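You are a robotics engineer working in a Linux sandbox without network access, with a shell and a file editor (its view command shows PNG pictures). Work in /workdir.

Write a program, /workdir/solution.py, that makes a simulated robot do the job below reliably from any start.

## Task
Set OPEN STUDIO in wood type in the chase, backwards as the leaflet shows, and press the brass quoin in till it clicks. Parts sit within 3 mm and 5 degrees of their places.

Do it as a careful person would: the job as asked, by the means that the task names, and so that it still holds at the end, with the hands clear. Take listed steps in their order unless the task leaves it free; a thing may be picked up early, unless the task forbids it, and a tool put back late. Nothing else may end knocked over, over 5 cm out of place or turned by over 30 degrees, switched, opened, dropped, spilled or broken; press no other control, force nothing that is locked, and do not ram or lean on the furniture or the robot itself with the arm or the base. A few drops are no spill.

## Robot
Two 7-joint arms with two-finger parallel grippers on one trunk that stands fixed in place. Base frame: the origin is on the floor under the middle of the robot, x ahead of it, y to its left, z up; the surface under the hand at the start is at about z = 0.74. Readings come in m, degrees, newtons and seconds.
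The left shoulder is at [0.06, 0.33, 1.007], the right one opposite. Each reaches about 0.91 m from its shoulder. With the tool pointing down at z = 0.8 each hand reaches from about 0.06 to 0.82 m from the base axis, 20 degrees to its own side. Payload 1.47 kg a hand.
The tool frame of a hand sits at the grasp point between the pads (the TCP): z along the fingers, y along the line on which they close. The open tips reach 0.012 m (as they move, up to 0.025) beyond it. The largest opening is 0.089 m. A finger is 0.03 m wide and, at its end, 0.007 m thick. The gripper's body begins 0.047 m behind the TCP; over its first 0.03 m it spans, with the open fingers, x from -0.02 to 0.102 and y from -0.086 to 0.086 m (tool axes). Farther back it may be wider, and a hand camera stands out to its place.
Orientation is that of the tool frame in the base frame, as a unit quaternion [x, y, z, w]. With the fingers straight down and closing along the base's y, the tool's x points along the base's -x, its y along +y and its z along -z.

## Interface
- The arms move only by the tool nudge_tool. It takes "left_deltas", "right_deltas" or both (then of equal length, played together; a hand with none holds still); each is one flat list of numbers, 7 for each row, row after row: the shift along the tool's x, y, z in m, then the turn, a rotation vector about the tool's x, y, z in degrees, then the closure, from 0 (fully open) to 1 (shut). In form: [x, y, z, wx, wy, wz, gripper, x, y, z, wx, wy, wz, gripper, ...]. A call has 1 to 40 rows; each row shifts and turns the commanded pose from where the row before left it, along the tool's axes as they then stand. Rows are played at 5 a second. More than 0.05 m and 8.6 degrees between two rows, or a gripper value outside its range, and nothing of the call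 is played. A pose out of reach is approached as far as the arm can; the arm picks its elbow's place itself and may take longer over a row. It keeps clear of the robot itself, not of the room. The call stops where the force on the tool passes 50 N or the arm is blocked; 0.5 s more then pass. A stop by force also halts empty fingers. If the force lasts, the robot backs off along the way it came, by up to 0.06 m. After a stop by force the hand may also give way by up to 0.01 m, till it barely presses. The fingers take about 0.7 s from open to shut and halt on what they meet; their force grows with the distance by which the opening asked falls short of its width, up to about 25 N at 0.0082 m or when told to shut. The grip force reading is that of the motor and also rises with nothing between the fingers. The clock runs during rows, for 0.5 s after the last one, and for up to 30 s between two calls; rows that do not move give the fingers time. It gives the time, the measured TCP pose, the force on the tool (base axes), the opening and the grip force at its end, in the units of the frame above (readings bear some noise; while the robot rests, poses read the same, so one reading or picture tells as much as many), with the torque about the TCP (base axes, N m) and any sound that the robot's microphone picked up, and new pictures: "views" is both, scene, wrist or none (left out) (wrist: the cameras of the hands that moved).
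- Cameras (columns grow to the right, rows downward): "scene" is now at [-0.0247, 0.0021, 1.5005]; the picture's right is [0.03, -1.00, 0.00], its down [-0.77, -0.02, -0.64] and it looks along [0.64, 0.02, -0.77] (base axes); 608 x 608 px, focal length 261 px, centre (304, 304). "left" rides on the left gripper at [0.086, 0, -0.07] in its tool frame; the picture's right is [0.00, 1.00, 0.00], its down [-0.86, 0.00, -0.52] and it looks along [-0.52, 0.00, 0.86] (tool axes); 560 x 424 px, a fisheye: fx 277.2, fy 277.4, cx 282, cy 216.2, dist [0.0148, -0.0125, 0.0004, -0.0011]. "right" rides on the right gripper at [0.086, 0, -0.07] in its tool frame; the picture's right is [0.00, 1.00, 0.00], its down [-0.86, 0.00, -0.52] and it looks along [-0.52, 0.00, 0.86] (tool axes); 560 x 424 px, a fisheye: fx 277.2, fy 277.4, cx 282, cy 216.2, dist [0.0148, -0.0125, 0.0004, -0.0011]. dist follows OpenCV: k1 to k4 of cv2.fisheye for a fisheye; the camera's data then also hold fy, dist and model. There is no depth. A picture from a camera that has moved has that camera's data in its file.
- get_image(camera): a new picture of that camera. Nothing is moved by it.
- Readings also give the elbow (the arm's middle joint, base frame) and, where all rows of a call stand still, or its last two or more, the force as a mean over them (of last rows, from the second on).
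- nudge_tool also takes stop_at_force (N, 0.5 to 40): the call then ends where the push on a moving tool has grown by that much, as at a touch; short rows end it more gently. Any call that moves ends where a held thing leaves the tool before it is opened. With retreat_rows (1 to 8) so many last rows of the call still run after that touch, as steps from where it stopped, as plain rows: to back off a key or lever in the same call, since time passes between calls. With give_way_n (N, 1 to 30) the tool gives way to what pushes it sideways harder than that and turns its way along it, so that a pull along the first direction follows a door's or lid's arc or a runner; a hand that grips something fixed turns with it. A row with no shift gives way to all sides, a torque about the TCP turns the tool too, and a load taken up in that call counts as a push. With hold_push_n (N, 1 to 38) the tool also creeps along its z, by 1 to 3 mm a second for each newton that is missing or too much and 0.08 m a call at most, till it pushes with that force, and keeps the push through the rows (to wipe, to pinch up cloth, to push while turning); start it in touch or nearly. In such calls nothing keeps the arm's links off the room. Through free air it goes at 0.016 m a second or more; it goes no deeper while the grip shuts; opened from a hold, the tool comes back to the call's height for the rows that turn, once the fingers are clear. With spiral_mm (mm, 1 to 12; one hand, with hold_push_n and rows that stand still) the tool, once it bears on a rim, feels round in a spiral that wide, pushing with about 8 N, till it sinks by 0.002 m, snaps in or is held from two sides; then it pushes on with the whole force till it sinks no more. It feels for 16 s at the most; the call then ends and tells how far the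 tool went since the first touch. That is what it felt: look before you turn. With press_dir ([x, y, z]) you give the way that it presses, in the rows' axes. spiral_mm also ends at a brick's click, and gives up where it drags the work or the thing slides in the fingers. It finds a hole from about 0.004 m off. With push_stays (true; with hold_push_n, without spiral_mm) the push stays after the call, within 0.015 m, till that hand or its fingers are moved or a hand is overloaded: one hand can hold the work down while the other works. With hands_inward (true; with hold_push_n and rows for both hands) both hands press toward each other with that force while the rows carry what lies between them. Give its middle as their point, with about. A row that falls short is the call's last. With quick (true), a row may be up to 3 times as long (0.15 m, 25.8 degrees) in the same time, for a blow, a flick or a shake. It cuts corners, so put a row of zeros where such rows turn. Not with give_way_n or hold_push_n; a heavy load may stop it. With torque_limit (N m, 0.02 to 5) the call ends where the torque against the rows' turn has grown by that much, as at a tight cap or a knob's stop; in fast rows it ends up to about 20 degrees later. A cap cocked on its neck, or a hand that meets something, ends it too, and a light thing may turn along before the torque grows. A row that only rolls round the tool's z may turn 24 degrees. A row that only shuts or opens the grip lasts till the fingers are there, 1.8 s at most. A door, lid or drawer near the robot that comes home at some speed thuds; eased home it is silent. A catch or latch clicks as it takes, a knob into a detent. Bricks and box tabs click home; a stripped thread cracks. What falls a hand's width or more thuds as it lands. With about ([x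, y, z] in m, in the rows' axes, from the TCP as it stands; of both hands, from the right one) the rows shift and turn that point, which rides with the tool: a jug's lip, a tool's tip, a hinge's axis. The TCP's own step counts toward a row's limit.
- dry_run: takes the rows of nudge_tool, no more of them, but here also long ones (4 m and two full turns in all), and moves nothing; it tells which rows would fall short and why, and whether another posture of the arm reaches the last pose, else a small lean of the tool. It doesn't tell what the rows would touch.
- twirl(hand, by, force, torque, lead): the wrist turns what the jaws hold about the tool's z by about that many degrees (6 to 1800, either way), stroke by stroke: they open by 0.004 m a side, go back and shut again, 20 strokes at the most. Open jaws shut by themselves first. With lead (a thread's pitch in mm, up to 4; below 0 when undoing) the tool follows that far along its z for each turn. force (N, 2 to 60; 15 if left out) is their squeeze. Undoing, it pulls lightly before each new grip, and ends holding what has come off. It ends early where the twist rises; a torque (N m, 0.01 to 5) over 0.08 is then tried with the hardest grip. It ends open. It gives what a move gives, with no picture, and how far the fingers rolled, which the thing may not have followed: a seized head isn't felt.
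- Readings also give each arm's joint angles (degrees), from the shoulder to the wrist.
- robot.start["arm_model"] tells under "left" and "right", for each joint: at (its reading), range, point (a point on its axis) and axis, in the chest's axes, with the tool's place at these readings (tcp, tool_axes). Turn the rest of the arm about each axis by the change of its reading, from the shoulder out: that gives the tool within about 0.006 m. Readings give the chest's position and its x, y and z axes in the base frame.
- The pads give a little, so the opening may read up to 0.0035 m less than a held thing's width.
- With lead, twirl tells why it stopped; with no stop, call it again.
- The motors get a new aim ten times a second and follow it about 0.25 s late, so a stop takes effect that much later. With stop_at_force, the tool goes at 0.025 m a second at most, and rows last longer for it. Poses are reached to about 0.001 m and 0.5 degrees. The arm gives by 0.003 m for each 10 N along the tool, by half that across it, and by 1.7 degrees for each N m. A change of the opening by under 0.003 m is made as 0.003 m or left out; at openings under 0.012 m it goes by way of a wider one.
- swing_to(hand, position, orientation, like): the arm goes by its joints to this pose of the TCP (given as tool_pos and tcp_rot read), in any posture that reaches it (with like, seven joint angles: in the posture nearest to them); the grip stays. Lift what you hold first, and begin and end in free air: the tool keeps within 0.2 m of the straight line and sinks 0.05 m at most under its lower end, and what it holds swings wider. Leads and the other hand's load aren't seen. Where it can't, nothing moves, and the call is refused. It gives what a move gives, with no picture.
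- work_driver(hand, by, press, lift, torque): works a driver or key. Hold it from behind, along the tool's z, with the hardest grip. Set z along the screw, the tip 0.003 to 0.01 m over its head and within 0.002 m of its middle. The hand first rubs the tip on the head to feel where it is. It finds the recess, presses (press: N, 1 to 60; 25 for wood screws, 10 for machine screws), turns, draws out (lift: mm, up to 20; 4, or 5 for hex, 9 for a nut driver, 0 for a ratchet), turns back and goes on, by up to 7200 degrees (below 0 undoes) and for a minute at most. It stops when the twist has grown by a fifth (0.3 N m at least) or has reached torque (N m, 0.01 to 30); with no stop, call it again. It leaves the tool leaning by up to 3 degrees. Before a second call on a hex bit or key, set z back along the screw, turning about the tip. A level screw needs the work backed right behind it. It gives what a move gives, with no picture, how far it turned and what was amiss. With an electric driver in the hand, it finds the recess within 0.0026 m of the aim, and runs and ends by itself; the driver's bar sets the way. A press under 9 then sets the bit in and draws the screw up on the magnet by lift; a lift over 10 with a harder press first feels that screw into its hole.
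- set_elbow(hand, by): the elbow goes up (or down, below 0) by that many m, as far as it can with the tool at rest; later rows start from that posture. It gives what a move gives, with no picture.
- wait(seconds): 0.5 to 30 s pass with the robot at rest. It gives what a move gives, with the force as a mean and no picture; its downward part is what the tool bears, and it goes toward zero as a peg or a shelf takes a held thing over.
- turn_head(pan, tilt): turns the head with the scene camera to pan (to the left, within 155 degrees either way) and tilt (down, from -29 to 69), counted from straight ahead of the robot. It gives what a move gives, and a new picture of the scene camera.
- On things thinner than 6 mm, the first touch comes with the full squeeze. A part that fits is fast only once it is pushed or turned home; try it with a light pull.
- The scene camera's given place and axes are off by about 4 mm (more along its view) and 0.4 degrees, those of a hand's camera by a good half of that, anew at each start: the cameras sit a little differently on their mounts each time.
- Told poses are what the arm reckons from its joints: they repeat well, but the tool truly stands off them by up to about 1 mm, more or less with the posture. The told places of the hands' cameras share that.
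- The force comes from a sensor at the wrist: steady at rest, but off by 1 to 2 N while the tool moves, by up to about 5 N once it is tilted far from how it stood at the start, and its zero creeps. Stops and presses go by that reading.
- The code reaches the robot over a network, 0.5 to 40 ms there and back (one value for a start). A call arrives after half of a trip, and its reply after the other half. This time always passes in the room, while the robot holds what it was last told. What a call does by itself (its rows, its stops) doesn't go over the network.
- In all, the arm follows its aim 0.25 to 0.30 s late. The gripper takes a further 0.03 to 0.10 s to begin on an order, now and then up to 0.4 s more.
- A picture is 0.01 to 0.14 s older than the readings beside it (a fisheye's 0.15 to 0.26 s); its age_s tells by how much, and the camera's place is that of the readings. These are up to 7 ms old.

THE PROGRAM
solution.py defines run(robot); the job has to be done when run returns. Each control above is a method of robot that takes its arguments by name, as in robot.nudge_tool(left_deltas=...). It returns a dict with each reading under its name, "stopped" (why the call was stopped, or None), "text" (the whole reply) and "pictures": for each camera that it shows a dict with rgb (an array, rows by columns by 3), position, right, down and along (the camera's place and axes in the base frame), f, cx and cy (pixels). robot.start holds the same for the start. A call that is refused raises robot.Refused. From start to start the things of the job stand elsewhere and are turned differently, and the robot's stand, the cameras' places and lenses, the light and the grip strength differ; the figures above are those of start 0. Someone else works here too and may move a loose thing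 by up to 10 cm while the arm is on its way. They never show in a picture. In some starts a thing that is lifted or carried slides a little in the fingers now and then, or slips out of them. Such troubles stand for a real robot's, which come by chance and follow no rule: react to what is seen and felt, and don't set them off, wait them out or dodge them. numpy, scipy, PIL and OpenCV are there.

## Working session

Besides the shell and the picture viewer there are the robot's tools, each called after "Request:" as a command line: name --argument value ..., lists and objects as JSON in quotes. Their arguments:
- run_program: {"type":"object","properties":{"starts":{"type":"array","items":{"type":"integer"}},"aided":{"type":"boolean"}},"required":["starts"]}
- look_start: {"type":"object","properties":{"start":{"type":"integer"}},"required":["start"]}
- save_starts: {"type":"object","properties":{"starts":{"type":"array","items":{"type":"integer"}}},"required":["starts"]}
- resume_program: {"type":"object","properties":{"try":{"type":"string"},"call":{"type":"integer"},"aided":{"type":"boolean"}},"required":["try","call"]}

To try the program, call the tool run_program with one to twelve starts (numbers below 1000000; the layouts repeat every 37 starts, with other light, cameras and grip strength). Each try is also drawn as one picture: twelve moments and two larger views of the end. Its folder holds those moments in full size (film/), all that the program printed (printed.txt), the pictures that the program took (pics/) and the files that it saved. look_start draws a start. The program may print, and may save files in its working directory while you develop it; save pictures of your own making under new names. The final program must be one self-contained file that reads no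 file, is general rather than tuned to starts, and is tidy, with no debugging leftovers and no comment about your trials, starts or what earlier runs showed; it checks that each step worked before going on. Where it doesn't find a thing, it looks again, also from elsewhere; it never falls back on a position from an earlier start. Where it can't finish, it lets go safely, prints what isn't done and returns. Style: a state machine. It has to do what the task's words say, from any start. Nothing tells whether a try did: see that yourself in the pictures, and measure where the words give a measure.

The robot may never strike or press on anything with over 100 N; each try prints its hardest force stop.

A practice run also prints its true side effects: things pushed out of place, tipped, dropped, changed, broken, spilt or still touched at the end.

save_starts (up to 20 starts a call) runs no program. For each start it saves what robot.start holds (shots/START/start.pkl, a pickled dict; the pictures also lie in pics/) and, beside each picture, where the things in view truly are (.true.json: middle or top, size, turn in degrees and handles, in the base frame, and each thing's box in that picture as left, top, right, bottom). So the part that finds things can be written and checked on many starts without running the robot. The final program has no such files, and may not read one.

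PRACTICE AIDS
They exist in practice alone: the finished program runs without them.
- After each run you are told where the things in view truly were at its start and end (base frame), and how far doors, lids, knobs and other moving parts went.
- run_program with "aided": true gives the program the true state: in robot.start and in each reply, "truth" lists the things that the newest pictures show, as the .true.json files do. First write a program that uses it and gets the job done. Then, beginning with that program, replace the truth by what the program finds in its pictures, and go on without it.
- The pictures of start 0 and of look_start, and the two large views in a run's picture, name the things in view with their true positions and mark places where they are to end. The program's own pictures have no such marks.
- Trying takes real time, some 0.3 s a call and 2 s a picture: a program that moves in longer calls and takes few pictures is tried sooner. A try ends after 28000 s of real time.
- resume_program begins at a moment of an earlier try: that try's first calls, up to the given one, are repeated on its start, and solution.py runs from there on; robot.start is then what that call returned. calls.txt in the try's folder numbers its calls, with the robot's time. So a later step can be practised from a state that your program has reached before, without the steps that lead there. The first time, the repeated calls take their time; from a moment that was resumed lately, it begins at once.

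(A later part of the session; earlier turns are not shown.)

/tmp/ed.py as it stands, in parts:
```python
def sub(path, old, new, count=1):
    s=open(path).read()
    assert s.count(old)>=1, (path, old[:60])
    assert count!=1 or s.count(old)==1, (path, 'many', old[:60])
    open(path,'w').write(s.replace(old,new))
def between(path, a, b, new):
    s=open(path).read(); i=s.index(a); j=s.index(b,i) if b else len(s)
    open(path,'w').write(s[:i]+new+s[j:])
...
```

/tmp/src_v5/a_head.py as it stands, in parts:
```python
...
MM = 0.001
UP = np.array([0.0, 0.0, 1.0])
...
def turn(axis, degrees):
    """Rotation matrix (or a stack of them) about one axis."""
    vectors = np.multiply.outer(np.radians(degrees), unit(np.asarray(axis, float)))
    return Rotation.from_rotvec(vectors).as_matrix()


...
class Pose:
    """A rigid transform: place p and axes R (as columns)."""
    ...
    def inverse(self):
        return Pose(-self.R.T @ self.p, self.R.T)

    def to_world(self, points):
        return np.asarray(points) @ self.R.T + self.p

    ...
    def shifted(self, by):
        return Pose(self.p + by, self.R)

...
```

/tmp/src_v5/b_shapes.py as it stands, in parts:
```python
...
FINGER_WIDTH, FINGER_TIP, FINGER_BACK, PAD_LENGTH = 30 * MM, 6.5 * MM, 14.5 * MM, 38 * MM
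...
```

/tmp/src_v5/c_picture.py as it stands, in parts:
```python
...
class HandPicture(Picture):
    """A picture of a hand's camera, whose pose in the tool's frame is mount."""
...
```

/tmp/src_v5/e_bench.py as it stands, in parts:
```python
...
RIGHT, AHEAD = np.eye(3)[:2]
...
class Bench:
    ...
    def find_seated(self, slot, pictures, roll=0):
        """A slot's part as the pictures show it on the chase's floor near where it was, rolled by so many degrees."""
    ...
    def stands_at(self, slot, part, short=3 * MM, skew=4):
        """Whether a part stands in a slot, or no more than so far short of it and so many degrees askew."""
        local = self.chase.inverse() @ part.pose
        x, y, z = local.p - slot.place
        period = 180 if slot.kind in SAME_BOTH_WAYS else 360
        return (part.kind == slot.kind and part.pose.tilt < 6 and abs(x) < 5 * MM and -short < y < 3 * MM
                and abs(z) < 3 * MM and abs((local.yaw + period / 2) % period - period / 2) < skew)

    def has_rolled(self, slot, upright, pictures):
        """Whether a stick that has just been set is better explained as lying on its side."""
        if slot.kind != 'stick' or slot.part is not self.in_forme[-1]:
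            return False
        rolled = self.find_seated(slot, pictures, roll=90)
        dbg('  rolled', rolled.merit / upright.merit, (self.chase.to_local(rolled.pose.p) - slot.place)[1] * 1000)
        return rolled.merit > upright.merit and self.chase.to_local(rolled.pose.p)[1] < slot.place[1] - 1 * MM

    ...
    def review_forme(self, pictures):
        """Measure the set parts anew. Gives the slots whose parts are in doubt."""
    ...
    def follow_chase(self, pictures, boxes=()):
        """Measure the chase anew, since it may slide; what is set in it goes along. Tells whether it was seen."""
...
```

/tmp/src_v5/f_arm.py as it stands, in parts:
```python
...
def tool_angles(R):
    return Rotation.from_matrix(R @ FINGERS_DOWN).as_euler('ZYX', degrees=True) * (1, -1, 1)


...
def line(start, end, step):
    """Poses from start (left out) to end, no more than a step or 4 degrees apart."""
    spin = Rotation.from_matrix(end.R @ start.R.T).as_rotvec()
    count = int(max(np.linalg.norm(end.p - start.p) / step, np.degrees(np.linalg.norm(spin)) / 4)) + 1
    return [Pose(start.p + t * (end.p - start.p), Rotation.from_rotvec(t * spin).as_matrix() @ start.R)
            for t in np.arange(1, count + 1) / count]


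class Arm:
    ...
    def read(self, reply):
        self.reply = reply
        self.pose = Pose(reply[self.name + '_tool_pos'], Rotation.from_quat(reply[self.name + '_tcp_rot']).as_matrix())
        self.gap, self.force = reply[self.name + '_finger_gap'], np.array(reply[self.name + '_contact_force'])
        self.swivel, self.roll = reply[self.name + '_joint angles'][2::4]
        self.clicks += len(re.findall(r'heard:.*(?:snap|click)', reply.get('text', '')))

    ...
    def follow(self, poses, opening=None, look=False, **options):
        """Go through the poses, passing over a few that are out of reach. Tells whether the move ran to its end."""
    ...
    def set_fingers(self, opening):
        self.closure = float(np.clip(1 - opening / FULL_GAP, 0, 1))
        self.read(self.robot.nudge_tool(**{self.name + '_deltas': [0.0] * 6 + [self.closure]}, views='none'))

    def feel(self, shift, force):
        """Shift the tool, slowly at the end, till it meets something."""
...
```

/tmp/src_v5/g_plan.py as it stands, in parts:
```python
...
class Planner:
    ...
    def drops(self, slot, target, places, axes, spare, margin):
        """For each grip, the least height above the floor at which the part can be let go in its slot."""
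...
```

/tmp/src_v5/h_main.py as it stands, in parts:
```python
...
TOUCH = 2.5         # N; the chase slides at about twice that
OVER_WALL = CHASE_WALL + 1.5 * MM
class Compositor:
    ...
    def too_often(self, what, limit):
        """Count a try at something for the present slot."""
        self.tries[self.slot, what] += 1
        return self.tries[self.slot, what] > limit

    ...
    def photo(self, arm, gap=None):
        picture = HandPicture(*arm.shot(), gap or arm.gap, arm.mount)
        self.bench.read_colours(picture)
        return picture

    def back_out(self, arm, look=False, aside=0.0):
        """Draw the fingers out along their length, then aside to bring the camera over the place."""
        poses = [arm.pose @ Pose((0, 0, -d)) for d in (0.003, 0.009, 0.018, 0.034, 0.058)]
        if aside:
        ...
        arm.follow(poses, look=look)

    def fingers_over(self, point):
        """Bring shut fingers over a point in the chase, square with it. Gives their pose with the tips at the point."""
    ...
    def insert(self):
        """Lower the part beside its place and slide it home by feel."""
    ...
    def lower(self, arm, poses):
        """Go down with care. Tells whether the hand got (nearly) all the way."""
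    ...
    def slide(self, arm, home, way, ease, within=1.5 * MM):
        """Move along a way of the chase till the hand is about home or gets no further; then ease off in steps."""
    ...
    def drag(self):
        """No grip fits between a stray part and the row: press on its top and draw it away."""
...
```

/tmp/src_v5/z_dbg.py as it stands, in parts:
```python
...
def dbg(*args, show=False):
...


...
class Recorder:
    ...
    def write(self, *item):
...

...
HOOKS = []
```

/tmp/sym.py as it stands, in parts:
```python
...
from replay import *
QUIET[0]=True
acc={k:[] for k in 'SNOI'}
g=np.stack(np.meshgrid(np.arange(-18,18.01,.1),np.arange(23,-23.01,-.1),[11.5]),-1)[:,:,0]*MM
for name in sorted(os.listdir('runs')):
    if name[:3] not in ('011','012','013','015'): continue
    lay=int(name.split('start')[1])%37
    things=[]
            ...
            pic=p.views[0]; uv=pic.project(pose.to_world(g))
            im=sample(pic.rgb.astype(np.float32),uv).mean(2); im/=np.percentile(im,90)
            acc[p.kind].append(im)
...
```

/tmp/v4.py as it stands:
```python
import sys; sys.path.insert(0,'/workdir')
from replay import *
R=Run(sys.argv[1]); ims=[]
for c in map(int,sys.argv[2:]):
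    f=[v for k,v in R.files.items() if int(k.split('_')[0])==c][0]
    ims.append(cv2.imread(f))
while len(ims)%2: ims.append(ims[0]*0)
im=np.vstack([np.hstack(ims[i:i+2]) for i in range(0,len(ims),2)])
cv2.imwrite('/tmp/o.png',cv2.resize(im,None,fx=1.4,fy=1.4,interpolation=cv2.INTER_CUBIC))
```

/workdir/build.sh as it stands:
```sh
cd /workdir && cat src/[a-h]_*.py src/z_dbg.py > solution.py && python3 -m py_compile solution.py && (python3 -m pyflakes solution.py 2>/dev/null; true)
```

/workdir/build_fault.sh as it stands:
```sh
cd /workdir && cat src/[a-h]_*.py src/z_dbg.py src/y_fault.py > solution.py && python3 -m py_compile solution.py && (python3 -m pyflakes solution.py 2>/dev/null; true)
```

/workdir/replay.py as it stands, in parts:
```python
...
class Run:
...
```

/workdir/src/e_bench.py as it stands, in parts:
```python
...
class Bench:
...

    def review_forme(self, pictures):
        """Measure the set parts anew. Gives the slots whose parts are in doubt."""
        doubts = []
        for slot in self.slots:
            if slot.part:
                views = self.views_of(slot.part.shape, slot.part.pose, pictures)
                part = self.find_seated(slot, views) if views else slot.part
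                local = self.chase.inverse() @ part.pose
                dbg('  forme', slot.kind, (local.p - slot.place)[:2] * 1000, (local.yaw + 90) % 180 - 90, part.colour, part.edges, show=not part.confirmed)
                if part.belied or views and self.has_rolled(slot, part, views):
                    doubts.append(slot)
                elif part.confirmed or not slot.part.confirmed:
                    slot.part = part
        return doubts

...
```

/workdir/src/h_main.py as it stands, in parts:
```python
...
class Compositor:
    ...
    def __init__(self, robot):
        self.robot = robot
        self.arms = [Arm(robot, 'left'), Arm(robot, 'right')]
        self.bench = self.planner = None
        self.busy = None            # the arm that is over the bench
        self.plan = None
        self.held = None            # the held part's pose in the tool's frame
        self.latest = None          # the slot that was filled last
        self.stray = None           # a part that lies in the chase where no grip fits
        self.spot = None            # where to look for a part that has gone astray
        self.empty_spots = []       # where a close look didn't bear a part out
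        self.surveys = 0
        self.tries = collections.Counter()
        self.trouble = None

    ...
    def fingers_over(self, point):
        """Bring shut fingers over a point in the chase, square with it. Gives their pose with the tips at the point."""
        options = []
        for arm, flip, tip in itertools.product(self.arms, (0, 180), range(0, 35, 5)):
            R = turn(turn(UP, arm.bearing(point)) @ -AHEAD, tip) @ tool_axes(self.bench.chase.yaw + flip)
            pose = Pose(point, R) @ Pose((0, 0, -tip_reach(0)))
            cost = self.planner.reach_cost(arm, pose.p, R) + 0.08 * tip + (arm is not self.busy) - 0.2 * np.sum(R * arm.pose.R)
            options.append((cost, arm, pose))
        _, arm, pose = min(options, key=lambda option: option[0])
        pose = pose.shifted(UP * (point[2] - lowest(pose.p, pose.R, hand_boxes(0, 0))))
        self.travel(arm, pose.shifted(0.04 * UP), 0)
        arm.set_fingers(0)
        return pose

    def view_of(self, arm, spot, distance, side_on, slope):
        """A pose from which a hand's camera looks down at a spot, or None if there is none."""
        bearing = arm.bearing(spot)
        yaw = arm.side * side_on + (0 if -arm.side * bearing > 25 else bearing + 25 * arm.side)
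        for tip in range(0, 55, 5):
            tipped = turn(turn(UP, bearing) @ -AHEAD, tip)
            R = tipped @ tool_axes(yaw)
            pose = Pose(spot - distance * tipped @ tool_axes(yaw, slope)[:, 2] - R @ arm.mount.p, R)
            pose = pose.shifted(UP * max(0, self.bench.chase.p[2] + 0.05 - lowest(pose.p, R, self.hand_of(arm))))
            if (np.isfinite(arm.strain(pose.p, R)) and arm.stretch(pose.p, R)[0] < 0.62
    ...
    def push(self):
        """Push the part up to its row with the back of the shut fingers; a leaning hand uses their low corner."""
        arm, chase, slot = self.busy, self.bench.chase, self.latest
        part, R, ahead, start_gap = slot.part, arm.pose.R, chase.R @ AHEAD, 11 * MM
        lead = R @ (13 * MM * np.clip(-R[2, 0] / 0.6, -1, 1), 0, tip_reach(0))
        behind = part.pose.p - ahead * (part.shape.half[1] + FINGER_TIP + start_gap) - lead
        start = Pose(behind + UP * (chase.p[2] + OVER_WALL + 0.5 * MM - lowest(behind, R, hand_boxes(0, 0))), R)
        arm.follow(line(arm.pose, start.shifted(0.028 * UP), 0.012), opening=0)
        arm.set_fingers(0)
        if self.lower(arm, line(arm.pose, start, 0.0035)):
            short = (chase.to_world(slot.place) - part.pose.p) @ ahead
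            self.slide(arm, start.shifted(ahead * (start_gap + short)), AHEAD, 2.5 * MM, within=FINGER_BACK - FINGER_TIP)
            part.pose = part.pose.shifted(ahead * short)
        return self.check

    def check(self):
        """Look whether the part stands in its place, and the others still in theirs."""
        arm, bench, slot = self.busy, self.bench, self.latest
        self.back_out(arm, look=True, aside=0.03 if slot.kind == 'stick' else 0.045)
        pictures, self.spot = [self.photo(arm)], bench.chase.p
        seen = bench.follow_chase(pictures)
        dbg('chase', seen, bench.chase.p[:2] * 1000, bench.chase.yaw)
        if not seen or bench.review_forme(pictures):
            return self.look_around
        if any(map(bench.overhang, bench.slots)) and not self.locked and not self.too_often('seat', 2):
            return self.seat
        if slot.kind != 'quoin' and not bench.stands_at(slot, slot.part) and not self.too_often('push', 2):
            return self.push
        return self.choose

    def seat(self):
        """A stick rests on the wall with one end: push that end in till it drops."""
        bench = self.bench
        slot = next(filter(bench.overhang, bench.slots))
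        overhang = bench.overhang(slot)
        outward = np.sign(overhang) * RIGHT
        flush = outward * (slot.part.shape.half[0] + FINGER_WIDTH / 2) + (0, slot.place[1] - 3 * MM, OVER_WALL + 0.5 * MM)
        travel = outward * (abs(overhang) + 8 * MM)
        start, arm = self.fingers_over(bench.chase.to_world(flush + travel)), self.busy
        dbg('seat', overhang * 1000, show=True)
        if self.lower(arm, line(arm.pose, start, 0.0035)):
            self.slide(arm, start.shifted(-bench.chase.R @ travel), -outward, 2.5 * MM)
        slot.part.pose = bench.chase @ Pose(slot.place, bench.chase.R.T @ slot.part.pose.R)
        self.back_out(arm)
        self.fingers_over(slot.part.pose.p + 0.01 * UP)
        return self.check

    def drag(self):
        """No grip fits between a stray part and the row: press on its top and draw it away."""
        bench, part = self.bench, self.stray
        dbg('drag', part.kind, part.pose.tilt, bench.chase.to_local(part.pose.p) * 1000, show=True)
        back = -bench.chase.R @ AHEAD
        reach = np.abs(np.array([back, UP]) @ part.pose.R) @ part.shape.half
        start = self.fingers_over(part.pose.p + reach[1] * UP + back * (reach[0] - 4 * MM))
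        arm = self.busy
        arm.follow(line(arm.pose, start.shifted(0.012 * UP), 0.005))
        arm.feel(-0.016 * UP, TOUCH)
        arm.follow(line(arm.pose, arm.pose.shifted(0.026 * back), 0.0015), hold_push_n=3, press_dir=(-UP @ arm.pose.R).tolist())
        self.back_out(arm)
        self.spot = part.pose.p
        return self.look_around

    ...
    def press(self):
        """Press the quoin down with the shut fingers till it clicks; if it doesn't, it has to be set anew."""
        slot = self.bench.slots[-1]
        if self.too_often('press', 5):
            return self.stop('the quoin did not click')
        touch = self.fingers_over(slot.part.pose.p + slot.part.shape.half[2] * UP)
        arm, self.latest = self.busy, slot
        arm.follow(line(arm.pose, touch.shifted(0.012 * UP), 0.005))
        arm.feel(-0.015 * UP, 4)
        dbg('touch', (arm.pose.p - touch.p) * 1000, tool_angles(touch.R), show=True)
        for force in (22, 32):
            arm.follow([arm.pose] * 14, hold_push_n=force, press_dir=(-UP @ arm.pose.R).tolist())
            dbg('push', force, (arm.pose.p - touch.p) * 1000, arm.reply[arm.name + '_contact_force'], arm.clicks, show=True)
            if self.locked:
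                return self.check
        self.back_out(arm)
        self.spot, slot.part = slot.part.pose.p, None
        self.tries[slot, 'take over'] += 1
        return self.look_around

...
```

View /tmp/o.png

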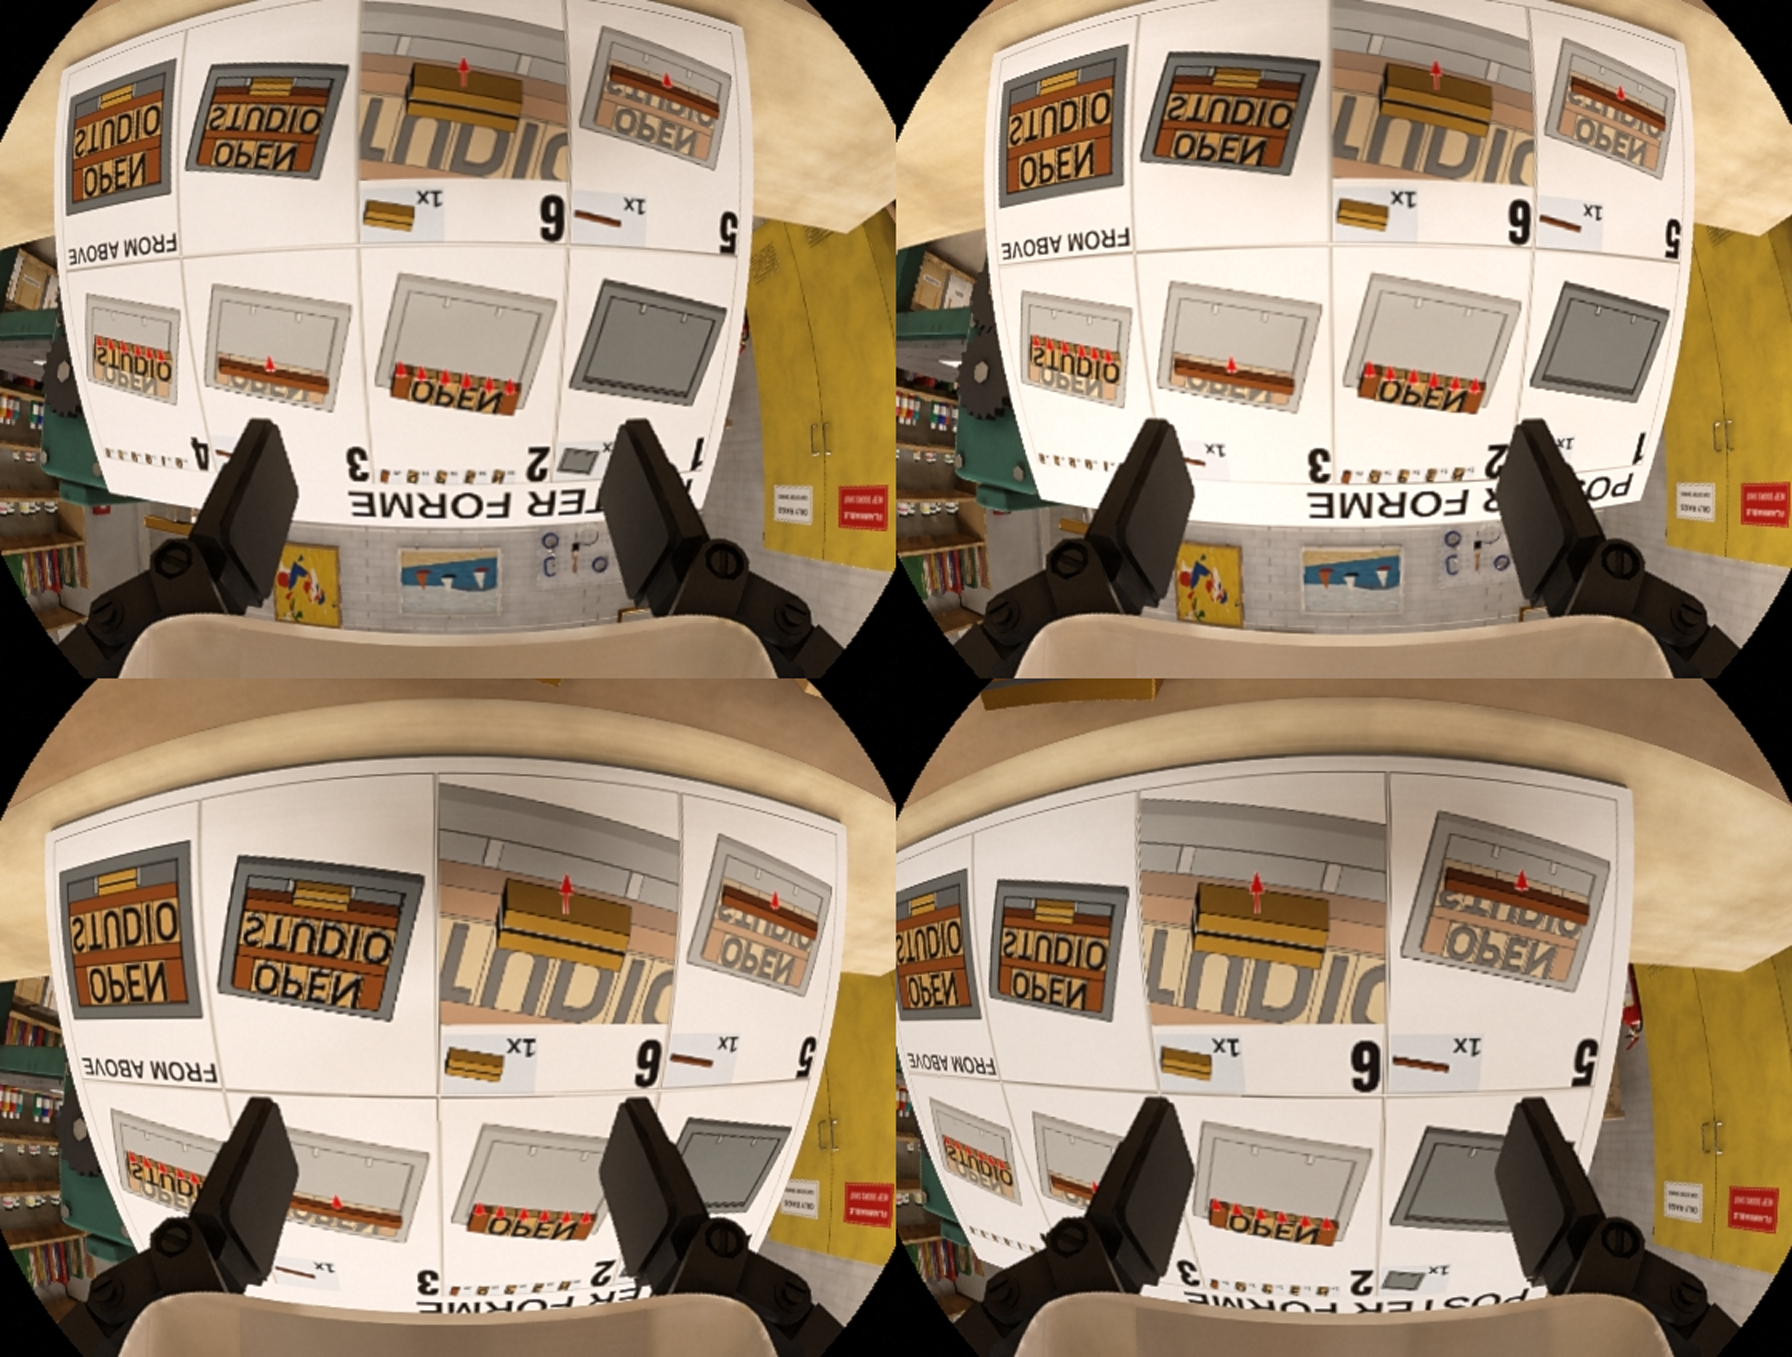

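```bash
cd /workdir && python3 - <<'E'
s=open('/tmp/sym.py').read()
s=s.replace("QUIET[0]=True","""QUIET[0]=True
import functools
def light(self,data,tool,gap,mount):
    self.data=data; self.camera=tool@mount; self.focal=np.array([data['f'],data['fy']]); self.centre=np.array([data['cx'],data['cy']]); self.dist=data['dist']
HandPicture.__init__=light; HandPicture.take_standard=lambda s,c:None
Run.load=lambda s,n:s.files[n]""").replace("pic.rgb.astype","cv2.imread(pic.data['rgb']).astype")
open('/tmp/sym.py','w').write(s)
E
time timeout 500 python3 /tmp/sym.py
```

```text
S 23
N 25
O 47
I 22
real	0m18.250s
user	0m15.696s
sys	0m2.630s
```

View /tmp/o.png

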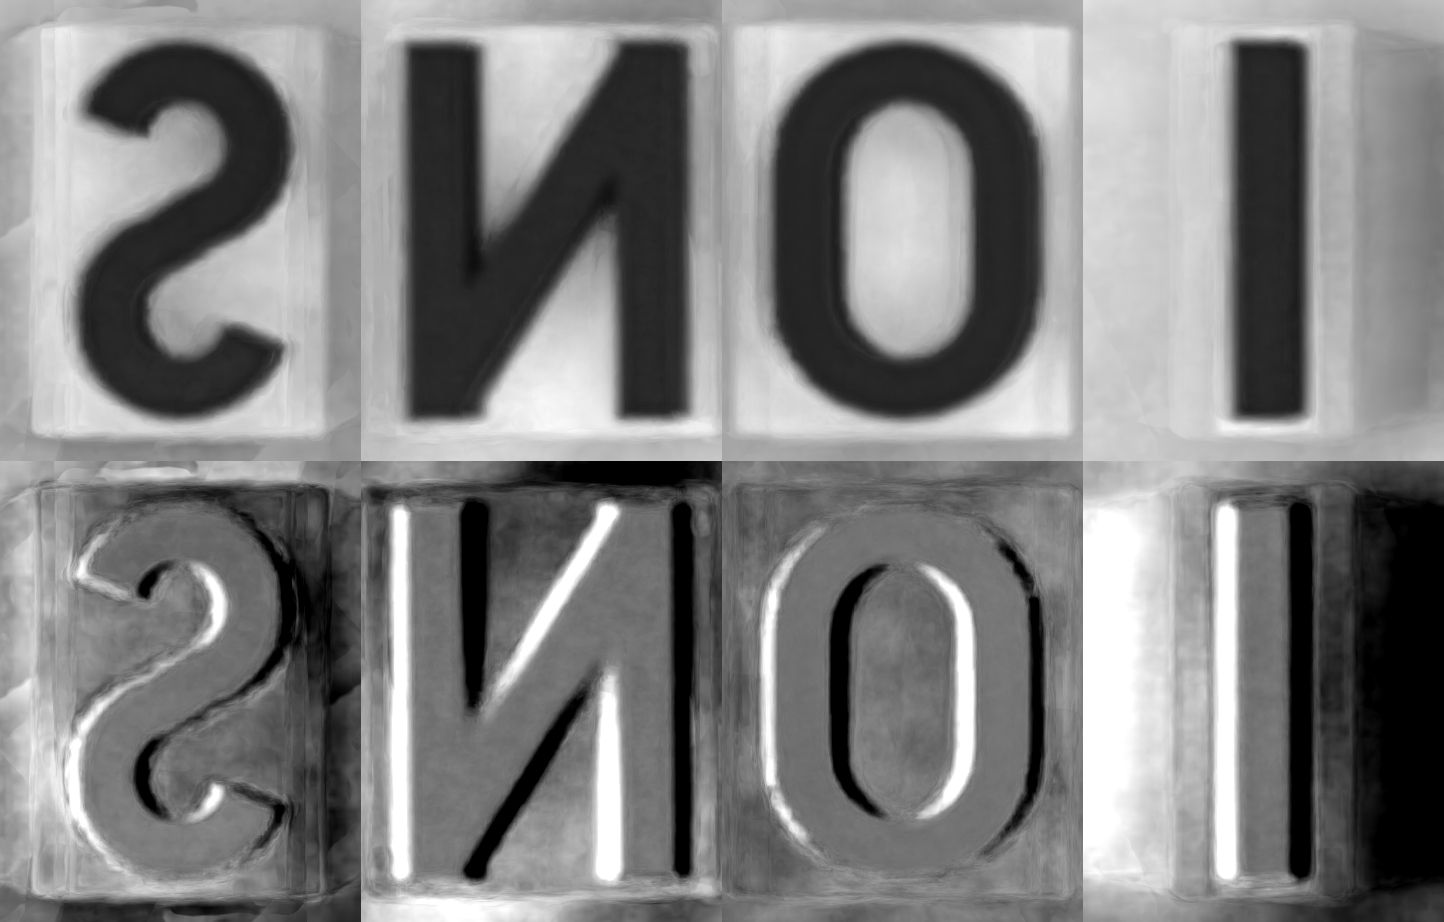

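```bash
cd /workdir && grep -n -A32 'plan N left 3' runs/015_start42/log.txt | grep -v '  forme' | cut -c1-200 | head -50; echo ......; grep -n -B24 -A12 'SHORT 7 10' runs/015_start42/log.txt | grep -v '   forme'| cut -c1-200
```

```text
128:* plan N left 3.44 [0.575 0.215 0.751] tool [38.2 22.5 -0.0] tip [ 6.0  0.0 -3.0] 
129-  approach 110 55s
130-  seen N [-2.0 -0.0 -0.0] 0.17 0.00 0.49 0.50
131-  grip 111 55s
132-  at pick [ 0.057 -0.442 -0.067] 
133-  gap -0.10 [0.100 0.700 0.500]
134-  carry 114 55s
135-    follow 0.75 335
136-* in hand [ -9.1  -0.1 -11.0] [  0.3 -25.6   0.1] 0.80 0.72 chase True [ 0.6 -1.8] -90.05
137-  set_aside 115 56s
138-  lay_down 115 56s
139-  laid [-0.218  0.279  0.398]
140-  choose 120 57s
141-  plan_pick 120 57s
142-  survey 120 57s
143-  fixed 0.90 [690.5 -69.6 755.7] -90.09 [755.6 -69.5 751.7] 0.78 0.65
144-* chase [ 0.690 -0.070  0.756] found N O U D S I T spacer stick stick quoin
145-  choose 137 88s
146-  plan_pick 137 88s
147-* plan N left 2.68 [0.566 0.208 0.751] tool [-142.7  -22.5   -0.0] tip [ 2.0  0.0 -1.5] 
148-  approach 139 88s
149-  seen N [ 0.479 -0.545  0.000] -0.27 0.00 0.62 0.70
150-  grip 140 89s
151-  at pick [-0.458  0.021 -0.341] 
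152-  gap 0.50 [0.100 0.500 0.300]
153-  carry 143 89s
154-    follow 0.91 289
155-  in hand [-0.269  0.054  0.011] [ 0.103  0.700 -0.843] 0.66 0.73 chase True [0.406 0.194] -90.07
156-  insert 144 89s
157-  drop 0.80
158-  lower True [ 0.959 -0.235 -0.242]
159-  slide True [-0.742  0.368  0.358] 1.10
160-  push 149 89s
......
478-  choose 332 142s
479-  plan_pick 332 142s
480-* plan stick left 5.70 [0.777 0.263 0.761] tool [-64.3   0.0   0.0] tip [40.0  0.0  3.5] 
481-  approach 334 146s
482-  seen stick [-0.808  0.981 -0.007] -0.21 0.00 0.99 0.93
483-  grip 335 146s
484-  at pick [-0.643 -0.212 -0.010] 
485-  gap 0.00 [-0.900  0.300 -0.300]
486-  carry 338 146s
487-    follow 0.66 313
488-  in hand [-0.642  0.078  0.016] [-0.216  1.077 -0.207] 0.94 0.91 chase True [ 1.4 -0.8] -90.14
489-  insert 339 146s
490-  drop 11.60
491-  lower True [0.530 0.010 0.380]
492-  slide True [ 0.417 -0.490  0.379] 0.60
493-  ease [ 0.118 -0.891  0.279] 0.00
494-  push 344 146s
495-  lower True [-0.513 -0.983  0.129]
496-  slide True [ 0.657 -0.158  0.228] 0.90
497-  ease [-0.0 -2.2  0.4] -0.10
498-  check 349 146s
499:* SHORT 7 10
500-* SHORT 1 3
501-* SHORT 1 2
502-* SHORT 1 1
503-    follow 0.91 318
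504-  chase True [690.5 -70.3] -90.27
```

```bash
cd /workdir && for r in 12 49; do echo == $r; grep -B62 -A28 '\* seat' runs/015_start$r/log.txt | grep -vE '  forme [^s]|forme spacer|follow' | cut -c1-200; done
```

```text
== 12
  lower True [-0.197 -1.001  0.281]
  push 278 104s
  lower True [ 0.714 -0.243 -0.259]
  slide True [  0.5 -12.9  -0.3] -0.10
  slide True [ 0.0 -4.1 -0.2] 1.00
  ease [ 0.1 -6.0 -0.2] -0.00
  check 284 104s
  chase True [ 540.4 -169.5] -90.09
    forme stick [2.0 0.3] -0.10 0.93 0.68
  choose 285 109s
  plan_pick 285 109s
* plan stick right 3.34 [ 0.723 -0.195  0.761] tool [76.6  0.0 -0.0] tip [-32.0   0.0   3.5] 
  approach 286 110s
  seen stick [-0.9 -1.4  0.0] -0.19 0.00 0.96 0.87
  grip 287 110s
  at pick [-0.5 -0.2  1.4] 
  gap 0.00 [ 0.100  0.000 -0.900]
  carry 290 110s
  in hand [ 0.487 -0.184 -0.048] [-0.139 -0.253 -0.548] 0.71 0.94 chase True [-0.816  0.289] -90.20
  insert 291 110s
  drop 13.40
  lower True [-0.217 -1.115  0.263]
  slide True [-0.335 -0.816 -0.136] 1.00
  ease [-0.136 -0.615  0.764] 0.70
  ease [-0.0 -1.7  0.5] -0.00
  push 297 110s
  lower True [ 0.162 -0.519 -0.251]
  slide True [ 0.4 -7.2 -0.2] 0.40
  ease [ 0.5 -9.2 -0.3] -0.20
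  check 302 110s
  chase True [ 540.3 -170.1] -90.26
    forme stick [-0.172  0.919] 0.02 0.97 0.78
    forme stick [-3.3  0.3] -0.39 0.93 0.88
    rolled 0.48 1.85
  seat 303 118s
* seat -3.30
  lower True [ 0.185  0.608 -0.019]
  slide False [0.783 0.763 0.080] 0.10
  ease [-1.017  0.955  0.181] -0.00
  check 311 118s
  chase True [ 540.3 -170.2] -90.11
    forme stick [-0.259  0.282] -0.06 0.95 0.76
    forme stick [ 0.403 -0.451] -0.11 0.98 0.92
    rolled 1.05 1.28
  choose 312 125s
  plan_pick 312 125s
* plan quoin right 1.40 [ 0.415 -0.369  0.751] tool [176.5   0.0   0.0] tip [0.0 0.0 4.0] 
  approach 313 127s
  seen quoin [0.273 0.171 0.000] 0.03 0.00 0.95 0.92
  grip 314 127s
  at pick [0.146 0.345 0.299] 
== 49
    forme stick [-0.792  0.806] -0.04 0.99 0.86
  choose 290 109s
  plan_pick 290 109s
* plan stick right 10.40 [ 0.724 -0.196  0.760] tool [ 76.6   0.0 -12.0] tip [-16.0   0.0  -1.0] rest
  approach 291 114s
  seen stick [-0.258 -0.724 -0.001] 0.05 0.00 0.90 0.74
  grip 292 114s
  at pick [-0.674  0.583 -0.137] 
  gap 0.10 [ 0.900 -0.500  1.100]
  lay_down 295 114s
  laid [ 0.466 -0.793 -0.551]
  choose 299 114s
  plan_pick 299 114s
* plan stick right 2.17 [ 0.635 -0.410  0.760] tool [-109.9    0.0   -0.0] tip [0.0 0.0 3.5] 
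  approach 300 117s
  seen stick [0.610 0.437 0.001] 0.09 0.00 0.96 0.94
  grip 301 117s
  at pick [-1.031  0.365  0.859] 
  gap 0.10 [ 0.900 -0.200 -0.400]
  carry 304 117s
  in hand [0.383 0.060 0.099] [-0.032  0.690  0.195] 0.71 0.89 chase True [-0.351 -0.154] -89.95
  insert 305 117s
  drop 13.40
  lower True [ 0.169  0.565 -0.608]
  slide True [ 0.372 -0.535 -0.208] 1.20
  ease [ 0.372 -0.535 -0.208] 0.90
  ease [ 0.2 -1.6 -0.4] 0.10
  push 311 117s
  lower True [-0.348 -0.560 -0.515]
  slide True [-0.238 -0.645 -0.515] 0.70
  ease [ 0.1 -3.0 -0.4] -0.40
  check 316 117s
  chase True [ 540.4 -170.0] -89.91
    forme stick [-0.108  0.951] -0.03 0.98 0.83
    forme stick [-4.1 -0.3] -0.16 0.96 0.76
    rolled 1.65 1.57
  seat 317 125s
* seat -4.13
  lower True [-0.016  0.165  0.925]
  slide False [1.3 0.6 0.5] 1.50
  ease [-0.649  0.846  0.324] -0.30
  check 325 125s
  chase True [ 540.9 -170.2] -89.91
    forme stick [-0.415  0.489] 0.12 0.98 0.80
    forme stick [ 1.2 -0.5] 0.01 0.99 0.90
    rolled 0.99 1.28
  choose 326 132s
  plan_pick 326 132s
* plan quoin right 1.40 [ 0.415 -0.369  0.750] tool [176.2  -0.0   0.0] tip [0.0 0.0 4.0] 
  approach 327 134s
  seen quoin [-0.032  0.976 -0.000] 0.67 0.00 0.90 0.94
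  grip 328 134s
  at pick [ 0.224 -0.721  0.082] 
```

```bash
cd /workdir && python3 /tmp/v4.py 015_start12 291 303 && cp /tmp/o.png /tmp/a.png && python3 /tmp/v4.py 015_start49 305 317 && python3 -c "
import cv2,numpy as np
cv2.imwrite('/tmp/o.png',np.vstack([cv2.imread('/tmp/a.png'),cv2.imread('/tmp/o.png')]))"
```

```text
(no output)
```

View /tmp/o.png

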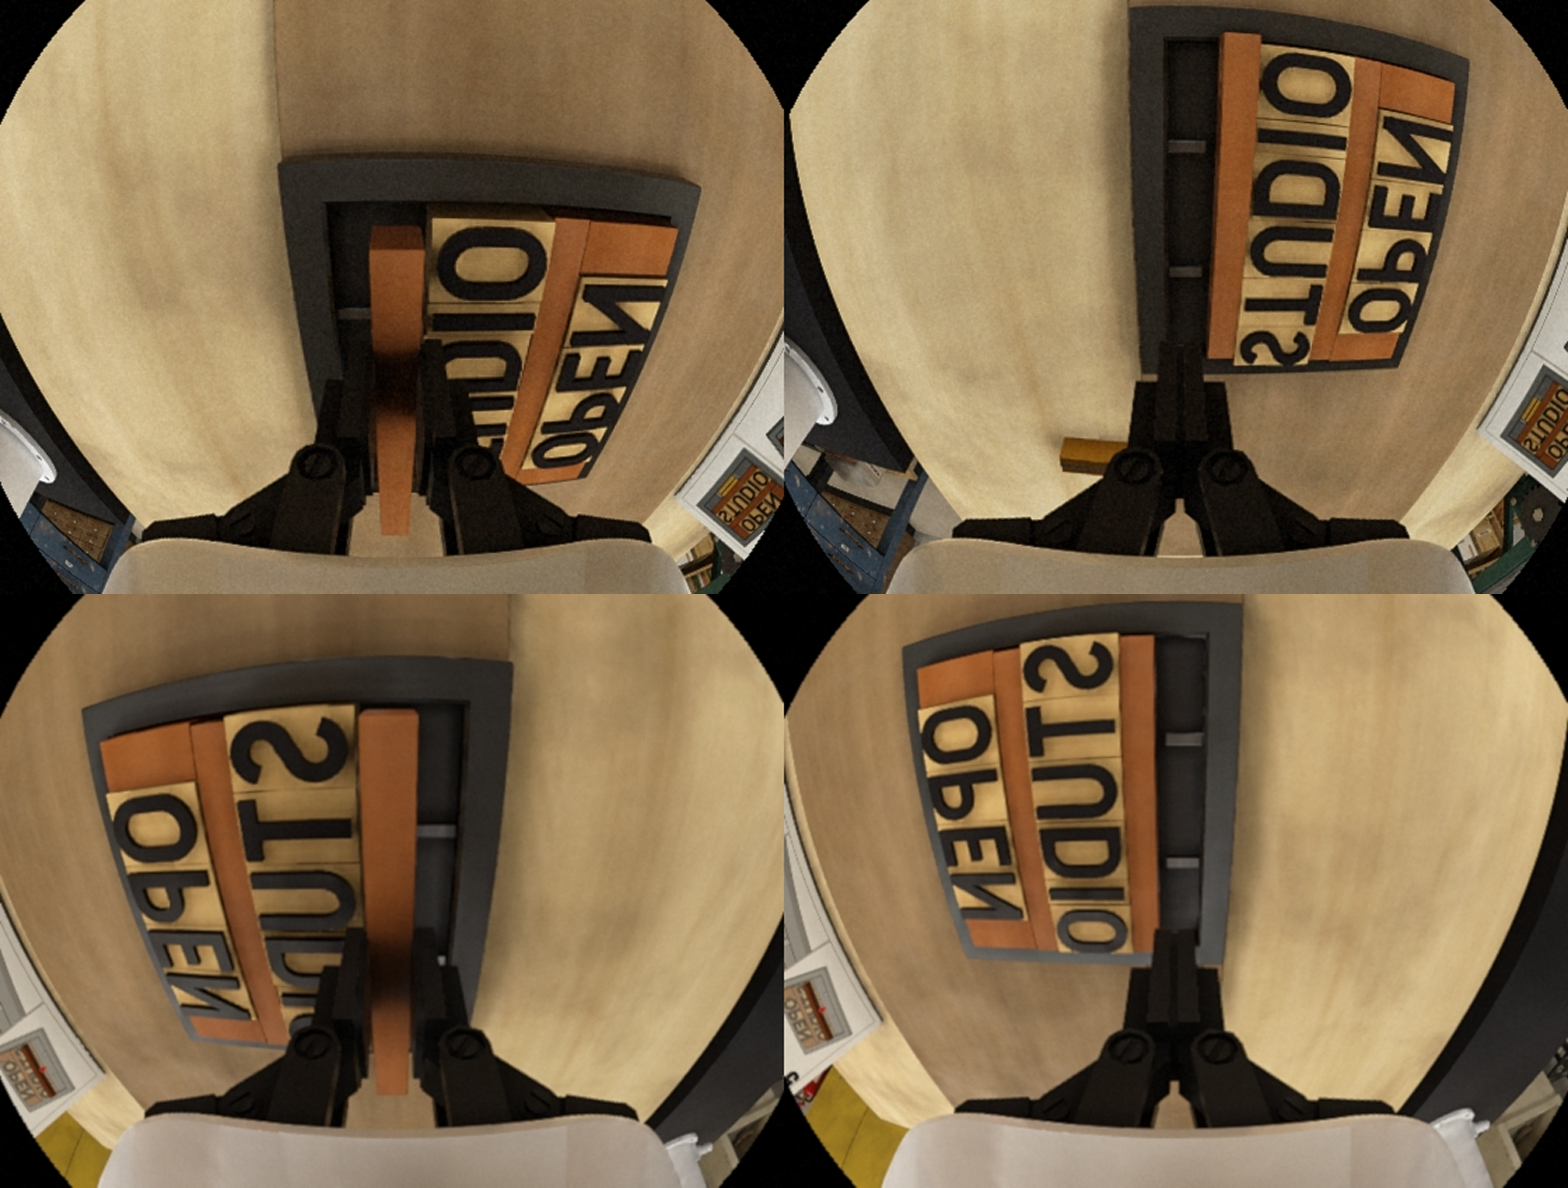

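```bash
cd /workdir && grep -h -A3 '^\* touch' runs/01[1-5]*/log.txt | grep -E 'touch|push 22' | sed 's/\[/ /g; s/\]/ /g' | awk '/touch/{printf "%s(lean %s,%s) ", $5,$7,$8} /push/{print "->", $6}' | tr '\n' ';'; cat /tmp/ed.py; grep -n 'overhang\|has_rolled\|roll=' src/*.py
```

```text
4.1(lean ,) -> 3.7;4.1(lean ,) 2.0(lean ,) -> 0.925;2.8(lean ,) -> 2.3;2.6(lean ,) 0.747(lean ,) -> -0.453;2.9(lean ,) -> 2.5;3.0(lean ,) 0.733(lean ,) -> -0.467;0.828(lean -0.0,0.0) -> -0.5;1.6(lean -0.0,0.0) -> 0.249;1.121(lean -0.0,0.0) -> -0.079;2.0(lean -0.0,0.0) -> 1.0;1.120(lean -0.0,0.0) -> -0.480;0.688(lean -0.0,0.0) -> -0.612;1.7(lean -0.0,0.0) -> 0.155;1.7(lean -0.0,0.0) -> 0.582;1.4(lean -0.0,0.0) -> 0.172;1.2(lean -0.0,0.0) -> -0.085;1.5(lean -0.0,0.0) -> 0.365;1.5(lean -0.0,0.0) -> 0.180;1.3(lean -0.0,0.0) -> -0.041;1.8(lean -0.0,0.0) -> 0.858;1.5(lean -0.0,0.0) -> 0.216;1.7(lean -0.0,0.0) -> 0.345;0.772(lean -0.0,0.0) -> -0.628;1.7(lean -0.0,0.0) -> 0.475;1.022(lean -0.0,0.0) -> -0.378;1.160(lean -0.0,0.0) -> -0.240;1.7(lean -0.0,0.0) -> 0.410;0.919(lean -0.0,0.0) -> -0.381;def sub(path, old, new, count=1):
    s=open(path).read()
    assert s.count(old)>=1, (path, old[:60])
    assert count!=1 or s.count(old)==1, (path, 'many', old[:60])
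    open(path,'w').write(s.replace(old,new))
def between(path, a, b, new):
    s=open(path).read(); i=s.index(a); j=s.index(b,i) if b else len(s)
    open(path,'w').write(s[:i]+new+s[j:])
A,B,C,D,E,F,G,H,Z=['/workdir/src/'+n+'.py' for n in 'a_head b_shapes c_picture d_fit e_bench f_arm g_plan h_main z_dbg'.split()]
src/e_bench.py:516:    def find_seated(self, slot, pictures, roll=0):
src/e_bench.py:542:    def has_rolled(self, slot, upright, pictures):
src/e_bench.py:546:        rolled = self.find_seated(slot, pictures, roll=90)
src/e_bench.py:550:    def overhang(self, slot):
src/e_bench.py:569:                if part.belied or views and self.has_rolled(slot, part, views):
src/f_arm.py:10:def tool_axes(yaw, lean=0.0, roll=0.0):
src/h_main.py:512:        if any(map(bench.overhang, bench.slots)) and not self.locked and not self.too_often('seat', 2):
src/h_main.py:521:        slot = next(filter(bench.overhang, bench.slots))
src/h_main.py:522:        overhang = bench.overhang(slot)
src/h_main.py:523:        outward = np.sign(overhang) * RIGHT
src/h_main.py:525:        travel = outward * (abs(overhang) + 8 * MM)
src/h_main.py:527:        dbg('seat', overhang * 1000, show=True)
src/survey_dev.py:4:def tool_axes(yaw,lean=0,roll=0): return Rot.from_euler('ZYX',[yaw,-lean,roll],degrees=True).as_matrix()@FLIP
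```

```bash
cd /workdir && cat > /tmp/e1.py <<'E'
import sys; sys.path.insert(0,'/tmp')
from ed import *
between(E,'    def has_rolled(','    def review_forme(','')
sub(E,"part.belied or views and self.has_rolled(slot, part, views):","part.belied:")
sub(E,'''    def find_seated(self, slot, pictures, roll=0):
        """A slot's part as the pictures show it on the chase's floor near where it was, rolled by so many degrees."""
        shape, was = slot.part.shape, self.chase.inverse() @ slot.part.pose @ Pose((0, 0, 0), turn(RIGHT, roll))
        was.p[2] = np.abs(was.R[2]) @ shape.half
''','''    def find_seated(self, slot, pictures):
        """A slot's part as the pictures show it on the chase's floor, near where it was."""
        shape, was = slot.part.shape, self.chase.inverse() @ slot.part.pose
        was.p[2] = shape.half[2]
''')
sub(H,'''        arm.set_fingers(0)
        return pose

''','''        arm.set_fingers(0)
        return pose

    def touch(self, point):
        """Lower shut fingers at a point in the chase till they meet something. Tells how far above the point that is."""
        pose, arm = self.fingers_over(point), self.busy
        arm.follow(line(arm.pose, pose.shifted(0.014 * UP), 0.005))
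        arm.feel(-0.019 * UP, 4)
        dbg('touched', (arm.pose.p - pose.p) * 1000, arm.name, tool_angles(pose.R), arm.reply['stopped'] is not None, show=True)
        return arm.pose.p[2] - pose.p[2]

''')
between(H,'''            part.pose = part.pose.shifted(ahead * short)
''','    def drag(self):','''            part.pose = part.pose.shifted(ahead * short)
        return self.sound if slot.kind == 'stick' else self.check

    def sound(self):
        """Feel the height of a stick's top: one end may rest on the wall, or the stick may have rolled over."""
        slot, rises = self.latest, []
        for x in (0.06, 0):
            self.back_out(self.busy)
            rises.append(self.touch(self.bench.chase.to_world(slot.place + (x, -6 * MM, slot.part.shape.half[2]))))
        self.slope = (rises[0] - rises[1]) / 0.06
        if abs(self.slope) < 0.03 and abs(rises[1]) < 2.3 * MM:
            return self.check
        self.back_out(self.busy)
        if 0.03 <= abs(self.slope) < 0.1 and not self.too_often('seat', 2):
            return self.seat
        self.spot, slot.part = slot.part.pose.p, None
        return self.look_around

    def seat(self):
        """Push in the stick's end that rests on the wall, till it drops."""
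        chase, slot = self.bench.chase, self.latest
        outward, travel = np.sign(self.slope) * RIGHT, 15 * MM
        flush = outward * (slot.part.shape.half[0] + FINGER_WIDTH / 2) + (0, slot.place[1] - 3 * MM, OVER_WALL + 0.5 * MM)
        start, arm = self.fingers_over(chase.to_world(flush + travel * outward)), self.busy
        dbg('seat', self.slope, show=True)
        if self.lower(arm, line(arm.pose, start, 0.0035)):
            self.slide(arm, start.shifted(-travel * chase.R @ outward), -outward, 2.5 * MM)
        slot.part.pose = chase @ Pose(slot.place, chase.R.T @ slot.part.pose.R)
        return self.sound

    def check(self):
        """Look whether the part stands in its place, and the others still in theirs."""
        arm, bench, slot = self.busy, self.bench, self.latest
        self.back_out(arm, look=True, aside=0.03 if slot.kind == 'stick' else 0.045)
        pictures, self.spot = [self.photo(arm)], bench.chase.p
        seen = bench.follow_chase(pictures)
        dbg('chase', seen, bench.chase.p[:2] * 1000, bench.chase.yaw)
        if not seen or bench.review_forme(pictures):
            return self.look_around
        if slot.kind != 'quoin' and not bench.stands_at(slot, slot.part) and not self.too_often('push', 2):
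            return self.push
        return self.choose

''')
sub(H,'''        start = self.fingers_over(part.pose.p + reach[1] * UP + back * (reach[0] - 4 * MM))
        arm = self.busy
        arm.follow(line(arm.pose, start.shifted(0.012 * UP), 0.005))
        arm.feel(-0.016 * UP, TOUCH)
''','''        self.touch(part.pose.p + reach[1] * UP + back * (reach[0] - 4 * MM))
        arm = self.busy
''')
sub(H,'''        touch = self.fingers_over(slot.part.pose.p + slot.part.shape.half[2] * UP)
        arm, self.latest = self.busy, slot
        arm.follow(line(arm.pose, touch.shifted(0.012 * UP), 0.005))
        arm.feel(-0.015 * UP, 4)
        dbg('touch', (arm.pose.p - touch.p) * 1000, tool_angles(touch.R), show=True)
''','''        self.touch(slot.part.pose.p + slot.part.shape.half[2] * UP)
        arm, self.latest = self.busy, slot
''')
sub(H,"dbg('push', force, (arm.pose.p - touch.p) * 1000, ","dbg('push', force, ")
sub(H,'''        self.stray = None           # a part that lies in the chase where no grip fits
''','''        self.slope = 0.0            # how the stick that was set last rises to the right
        self.stray = None           # a part that lies in the chase where no grip fits
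''')
E
python3 /tmp/e1.py && sh build.sh && cat /tmp/y_fault_drops.py
```

```text
FAULT = dict(rng=None, done=set())


def drop_hook(self, name):
    if FAULT['rng'] is None:
        FAULT['rng'] = np.random.default_rng(int(abs(self.robot.start['left_tool_pos'][0]) * 1e4) + SEED)
    rng = FAULT['rng']
    if name == 'carry' and self.slot not in FAULT['done']:
        FAULT['done'].add(self.slot)
        if rng.random() < CHANCE.get(self.slot.kind, CHANCE['']):
            share, width = min(rng.random() * 1.3, 1), self.plan.width

            def fault(call, kw):
                if call != 'nudge_tool':
                    return kw
                self.robot.fault = None
                key = self.plan.arm.name + '_deltas'
                rows = np.array(kw[key]).reshape(-1, 7)[:34]
                k = int(share * (len(rows) - 1))
                rows = np.vstack([rows, np.zeros((6, 7))])[:k + 6]
                rows[:, 6] = 1
                rows[k:k + 2, 6] = 1 - (width + 0.004) / FULL_GAP
                rows[k + 3:, :6] = 0
                dbg('INJECT drop', self.slot.kind, share, show=True)
                return {**kw, key: rows.ravel().tolist()}
            self.robot.fault = fault
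    if name == 'insert' and self.slot.kind == 'quoin' and 'quoin' not in FAULT['done']:
        FAULT['done'].add('quoin')
        off = rng.choice([-1, 1]) * rng.uniform(2, 3) * MM
        self.held.p += self.plan.arm.pose.R.T @ self.bench.chase.R[:, 0] * off
        dbg('INJECT quoin offset', off * 1000, show=True)


SEED, CHANCE = 0, {'': 0.45, 'stick': 0.6, 'quoin': 0.6}
HOOKS.append(drop_hook)
```

```bash
cd /workdir && cp src/y_fault.py /tmp/y_fault_topple.py && cat > src/y_fault.py <<'E'


FAULT = dict(rng=None, done=set())


def stick_hook(self, name):
    if FAULT['rng'] is None:
        FAULT['rng'] = np.random.default_rng(int(abs(self.robot.start['left_tool_pos'][0]) * 1e4))
    rng, done = FAULT['rng'], FAULT['done']
    if name == 'insert' and self.slot.kind == 'stick':
        n = self.tries[self.slot, 'inject']
        self.tries[self.slot, 'inject'] += 1
        first = self.slot is self.bench.slots[6]
        flick = n == 0 and (first or rng.random() < 0.5)
        if flick:
            def slide(arm, home, way, ease, within=0):
                del self.slide
                self.slide(arm, home, way, 0)
                arm.follow([arm.pose.shifted(self.bench.chase.R @ way * 1.2 * MM)] * 3)
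                dbg('INJECT flick', arm.force, show=True)
            self.slide = slide
        elif n < 2:
            off = rng.choice([-1, 1]) * rng.uniform(1.2, 4) * MM
            self.held.p += self.plan.arm.pose.R.T @ self.bench.chase.R[:, 0] * off
            dbg('INJECT stick offset', -off * 1000, show=True)


HOOKS.append(stick_hook)
E
grep -B3 -A12 'plan stick' runs/013_start19/log.txt | grep -v forme | head -40; sh build_fault.sh
```

```text
  choose 135 51s
  plan_pick 135 51s
* plan stick left 2.17 [0.522 0.305 0.761] tool [-172.8    0.0   -0.0] tip [0.0 0.0 3.5] 
  approach 136 53s
  seen stick [1.3 0.9 0.0] 0.05 0.00 0.99 0.94
  grip 137 54s
  at pick [0.140 0.646 0.351] 
  gap 0.10 [0.300 0.000 0.300]
  carry 140 54s
    follow 0.68 261
  in hand [ 0.330  0.097 -0.008] [-0.150  0.007  0.030] 0.85 0.92 chase True [ 0.029 -0.626] -89.96
  insert 141 54s
  drop 12.80
  lower True [-0.145 -0.500  0.007]
  slide False [ 0.760  0.899 -0.193] [-2.1  0.0  0.2]
--
  choose 355 120s
  plan_pick 355 120s
* plan stick right 2.40 [ 0.699 -0.304  0.761] tool [29.4  0.0 -0.0] tip [0.0 0.0 3.5] 
  approach 357 121s
  seen stick [-0.010  0.015 -0.001] -0.03 0.00 0.90 0.86
  grip 358 122s
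  at pick [-0.028  0.201 -0.252] 
  gap 0.10 [-1.0 -0.8  1.6]
  carry 361 122s
    follow 0.87 260
  in hand [-0.735 -0.054 -0.019] [ 0.101 -0.161  0.035] 0.63 0.89 chase True [-0.002  0.898] -90.01
  insert 362 122s
  drop 11.60
  lower True [ 0.123 -0.639 -0.181]
  slide True [-0.2 -5.0 -0.6] [-1.6 -0.9 -0.3]
```

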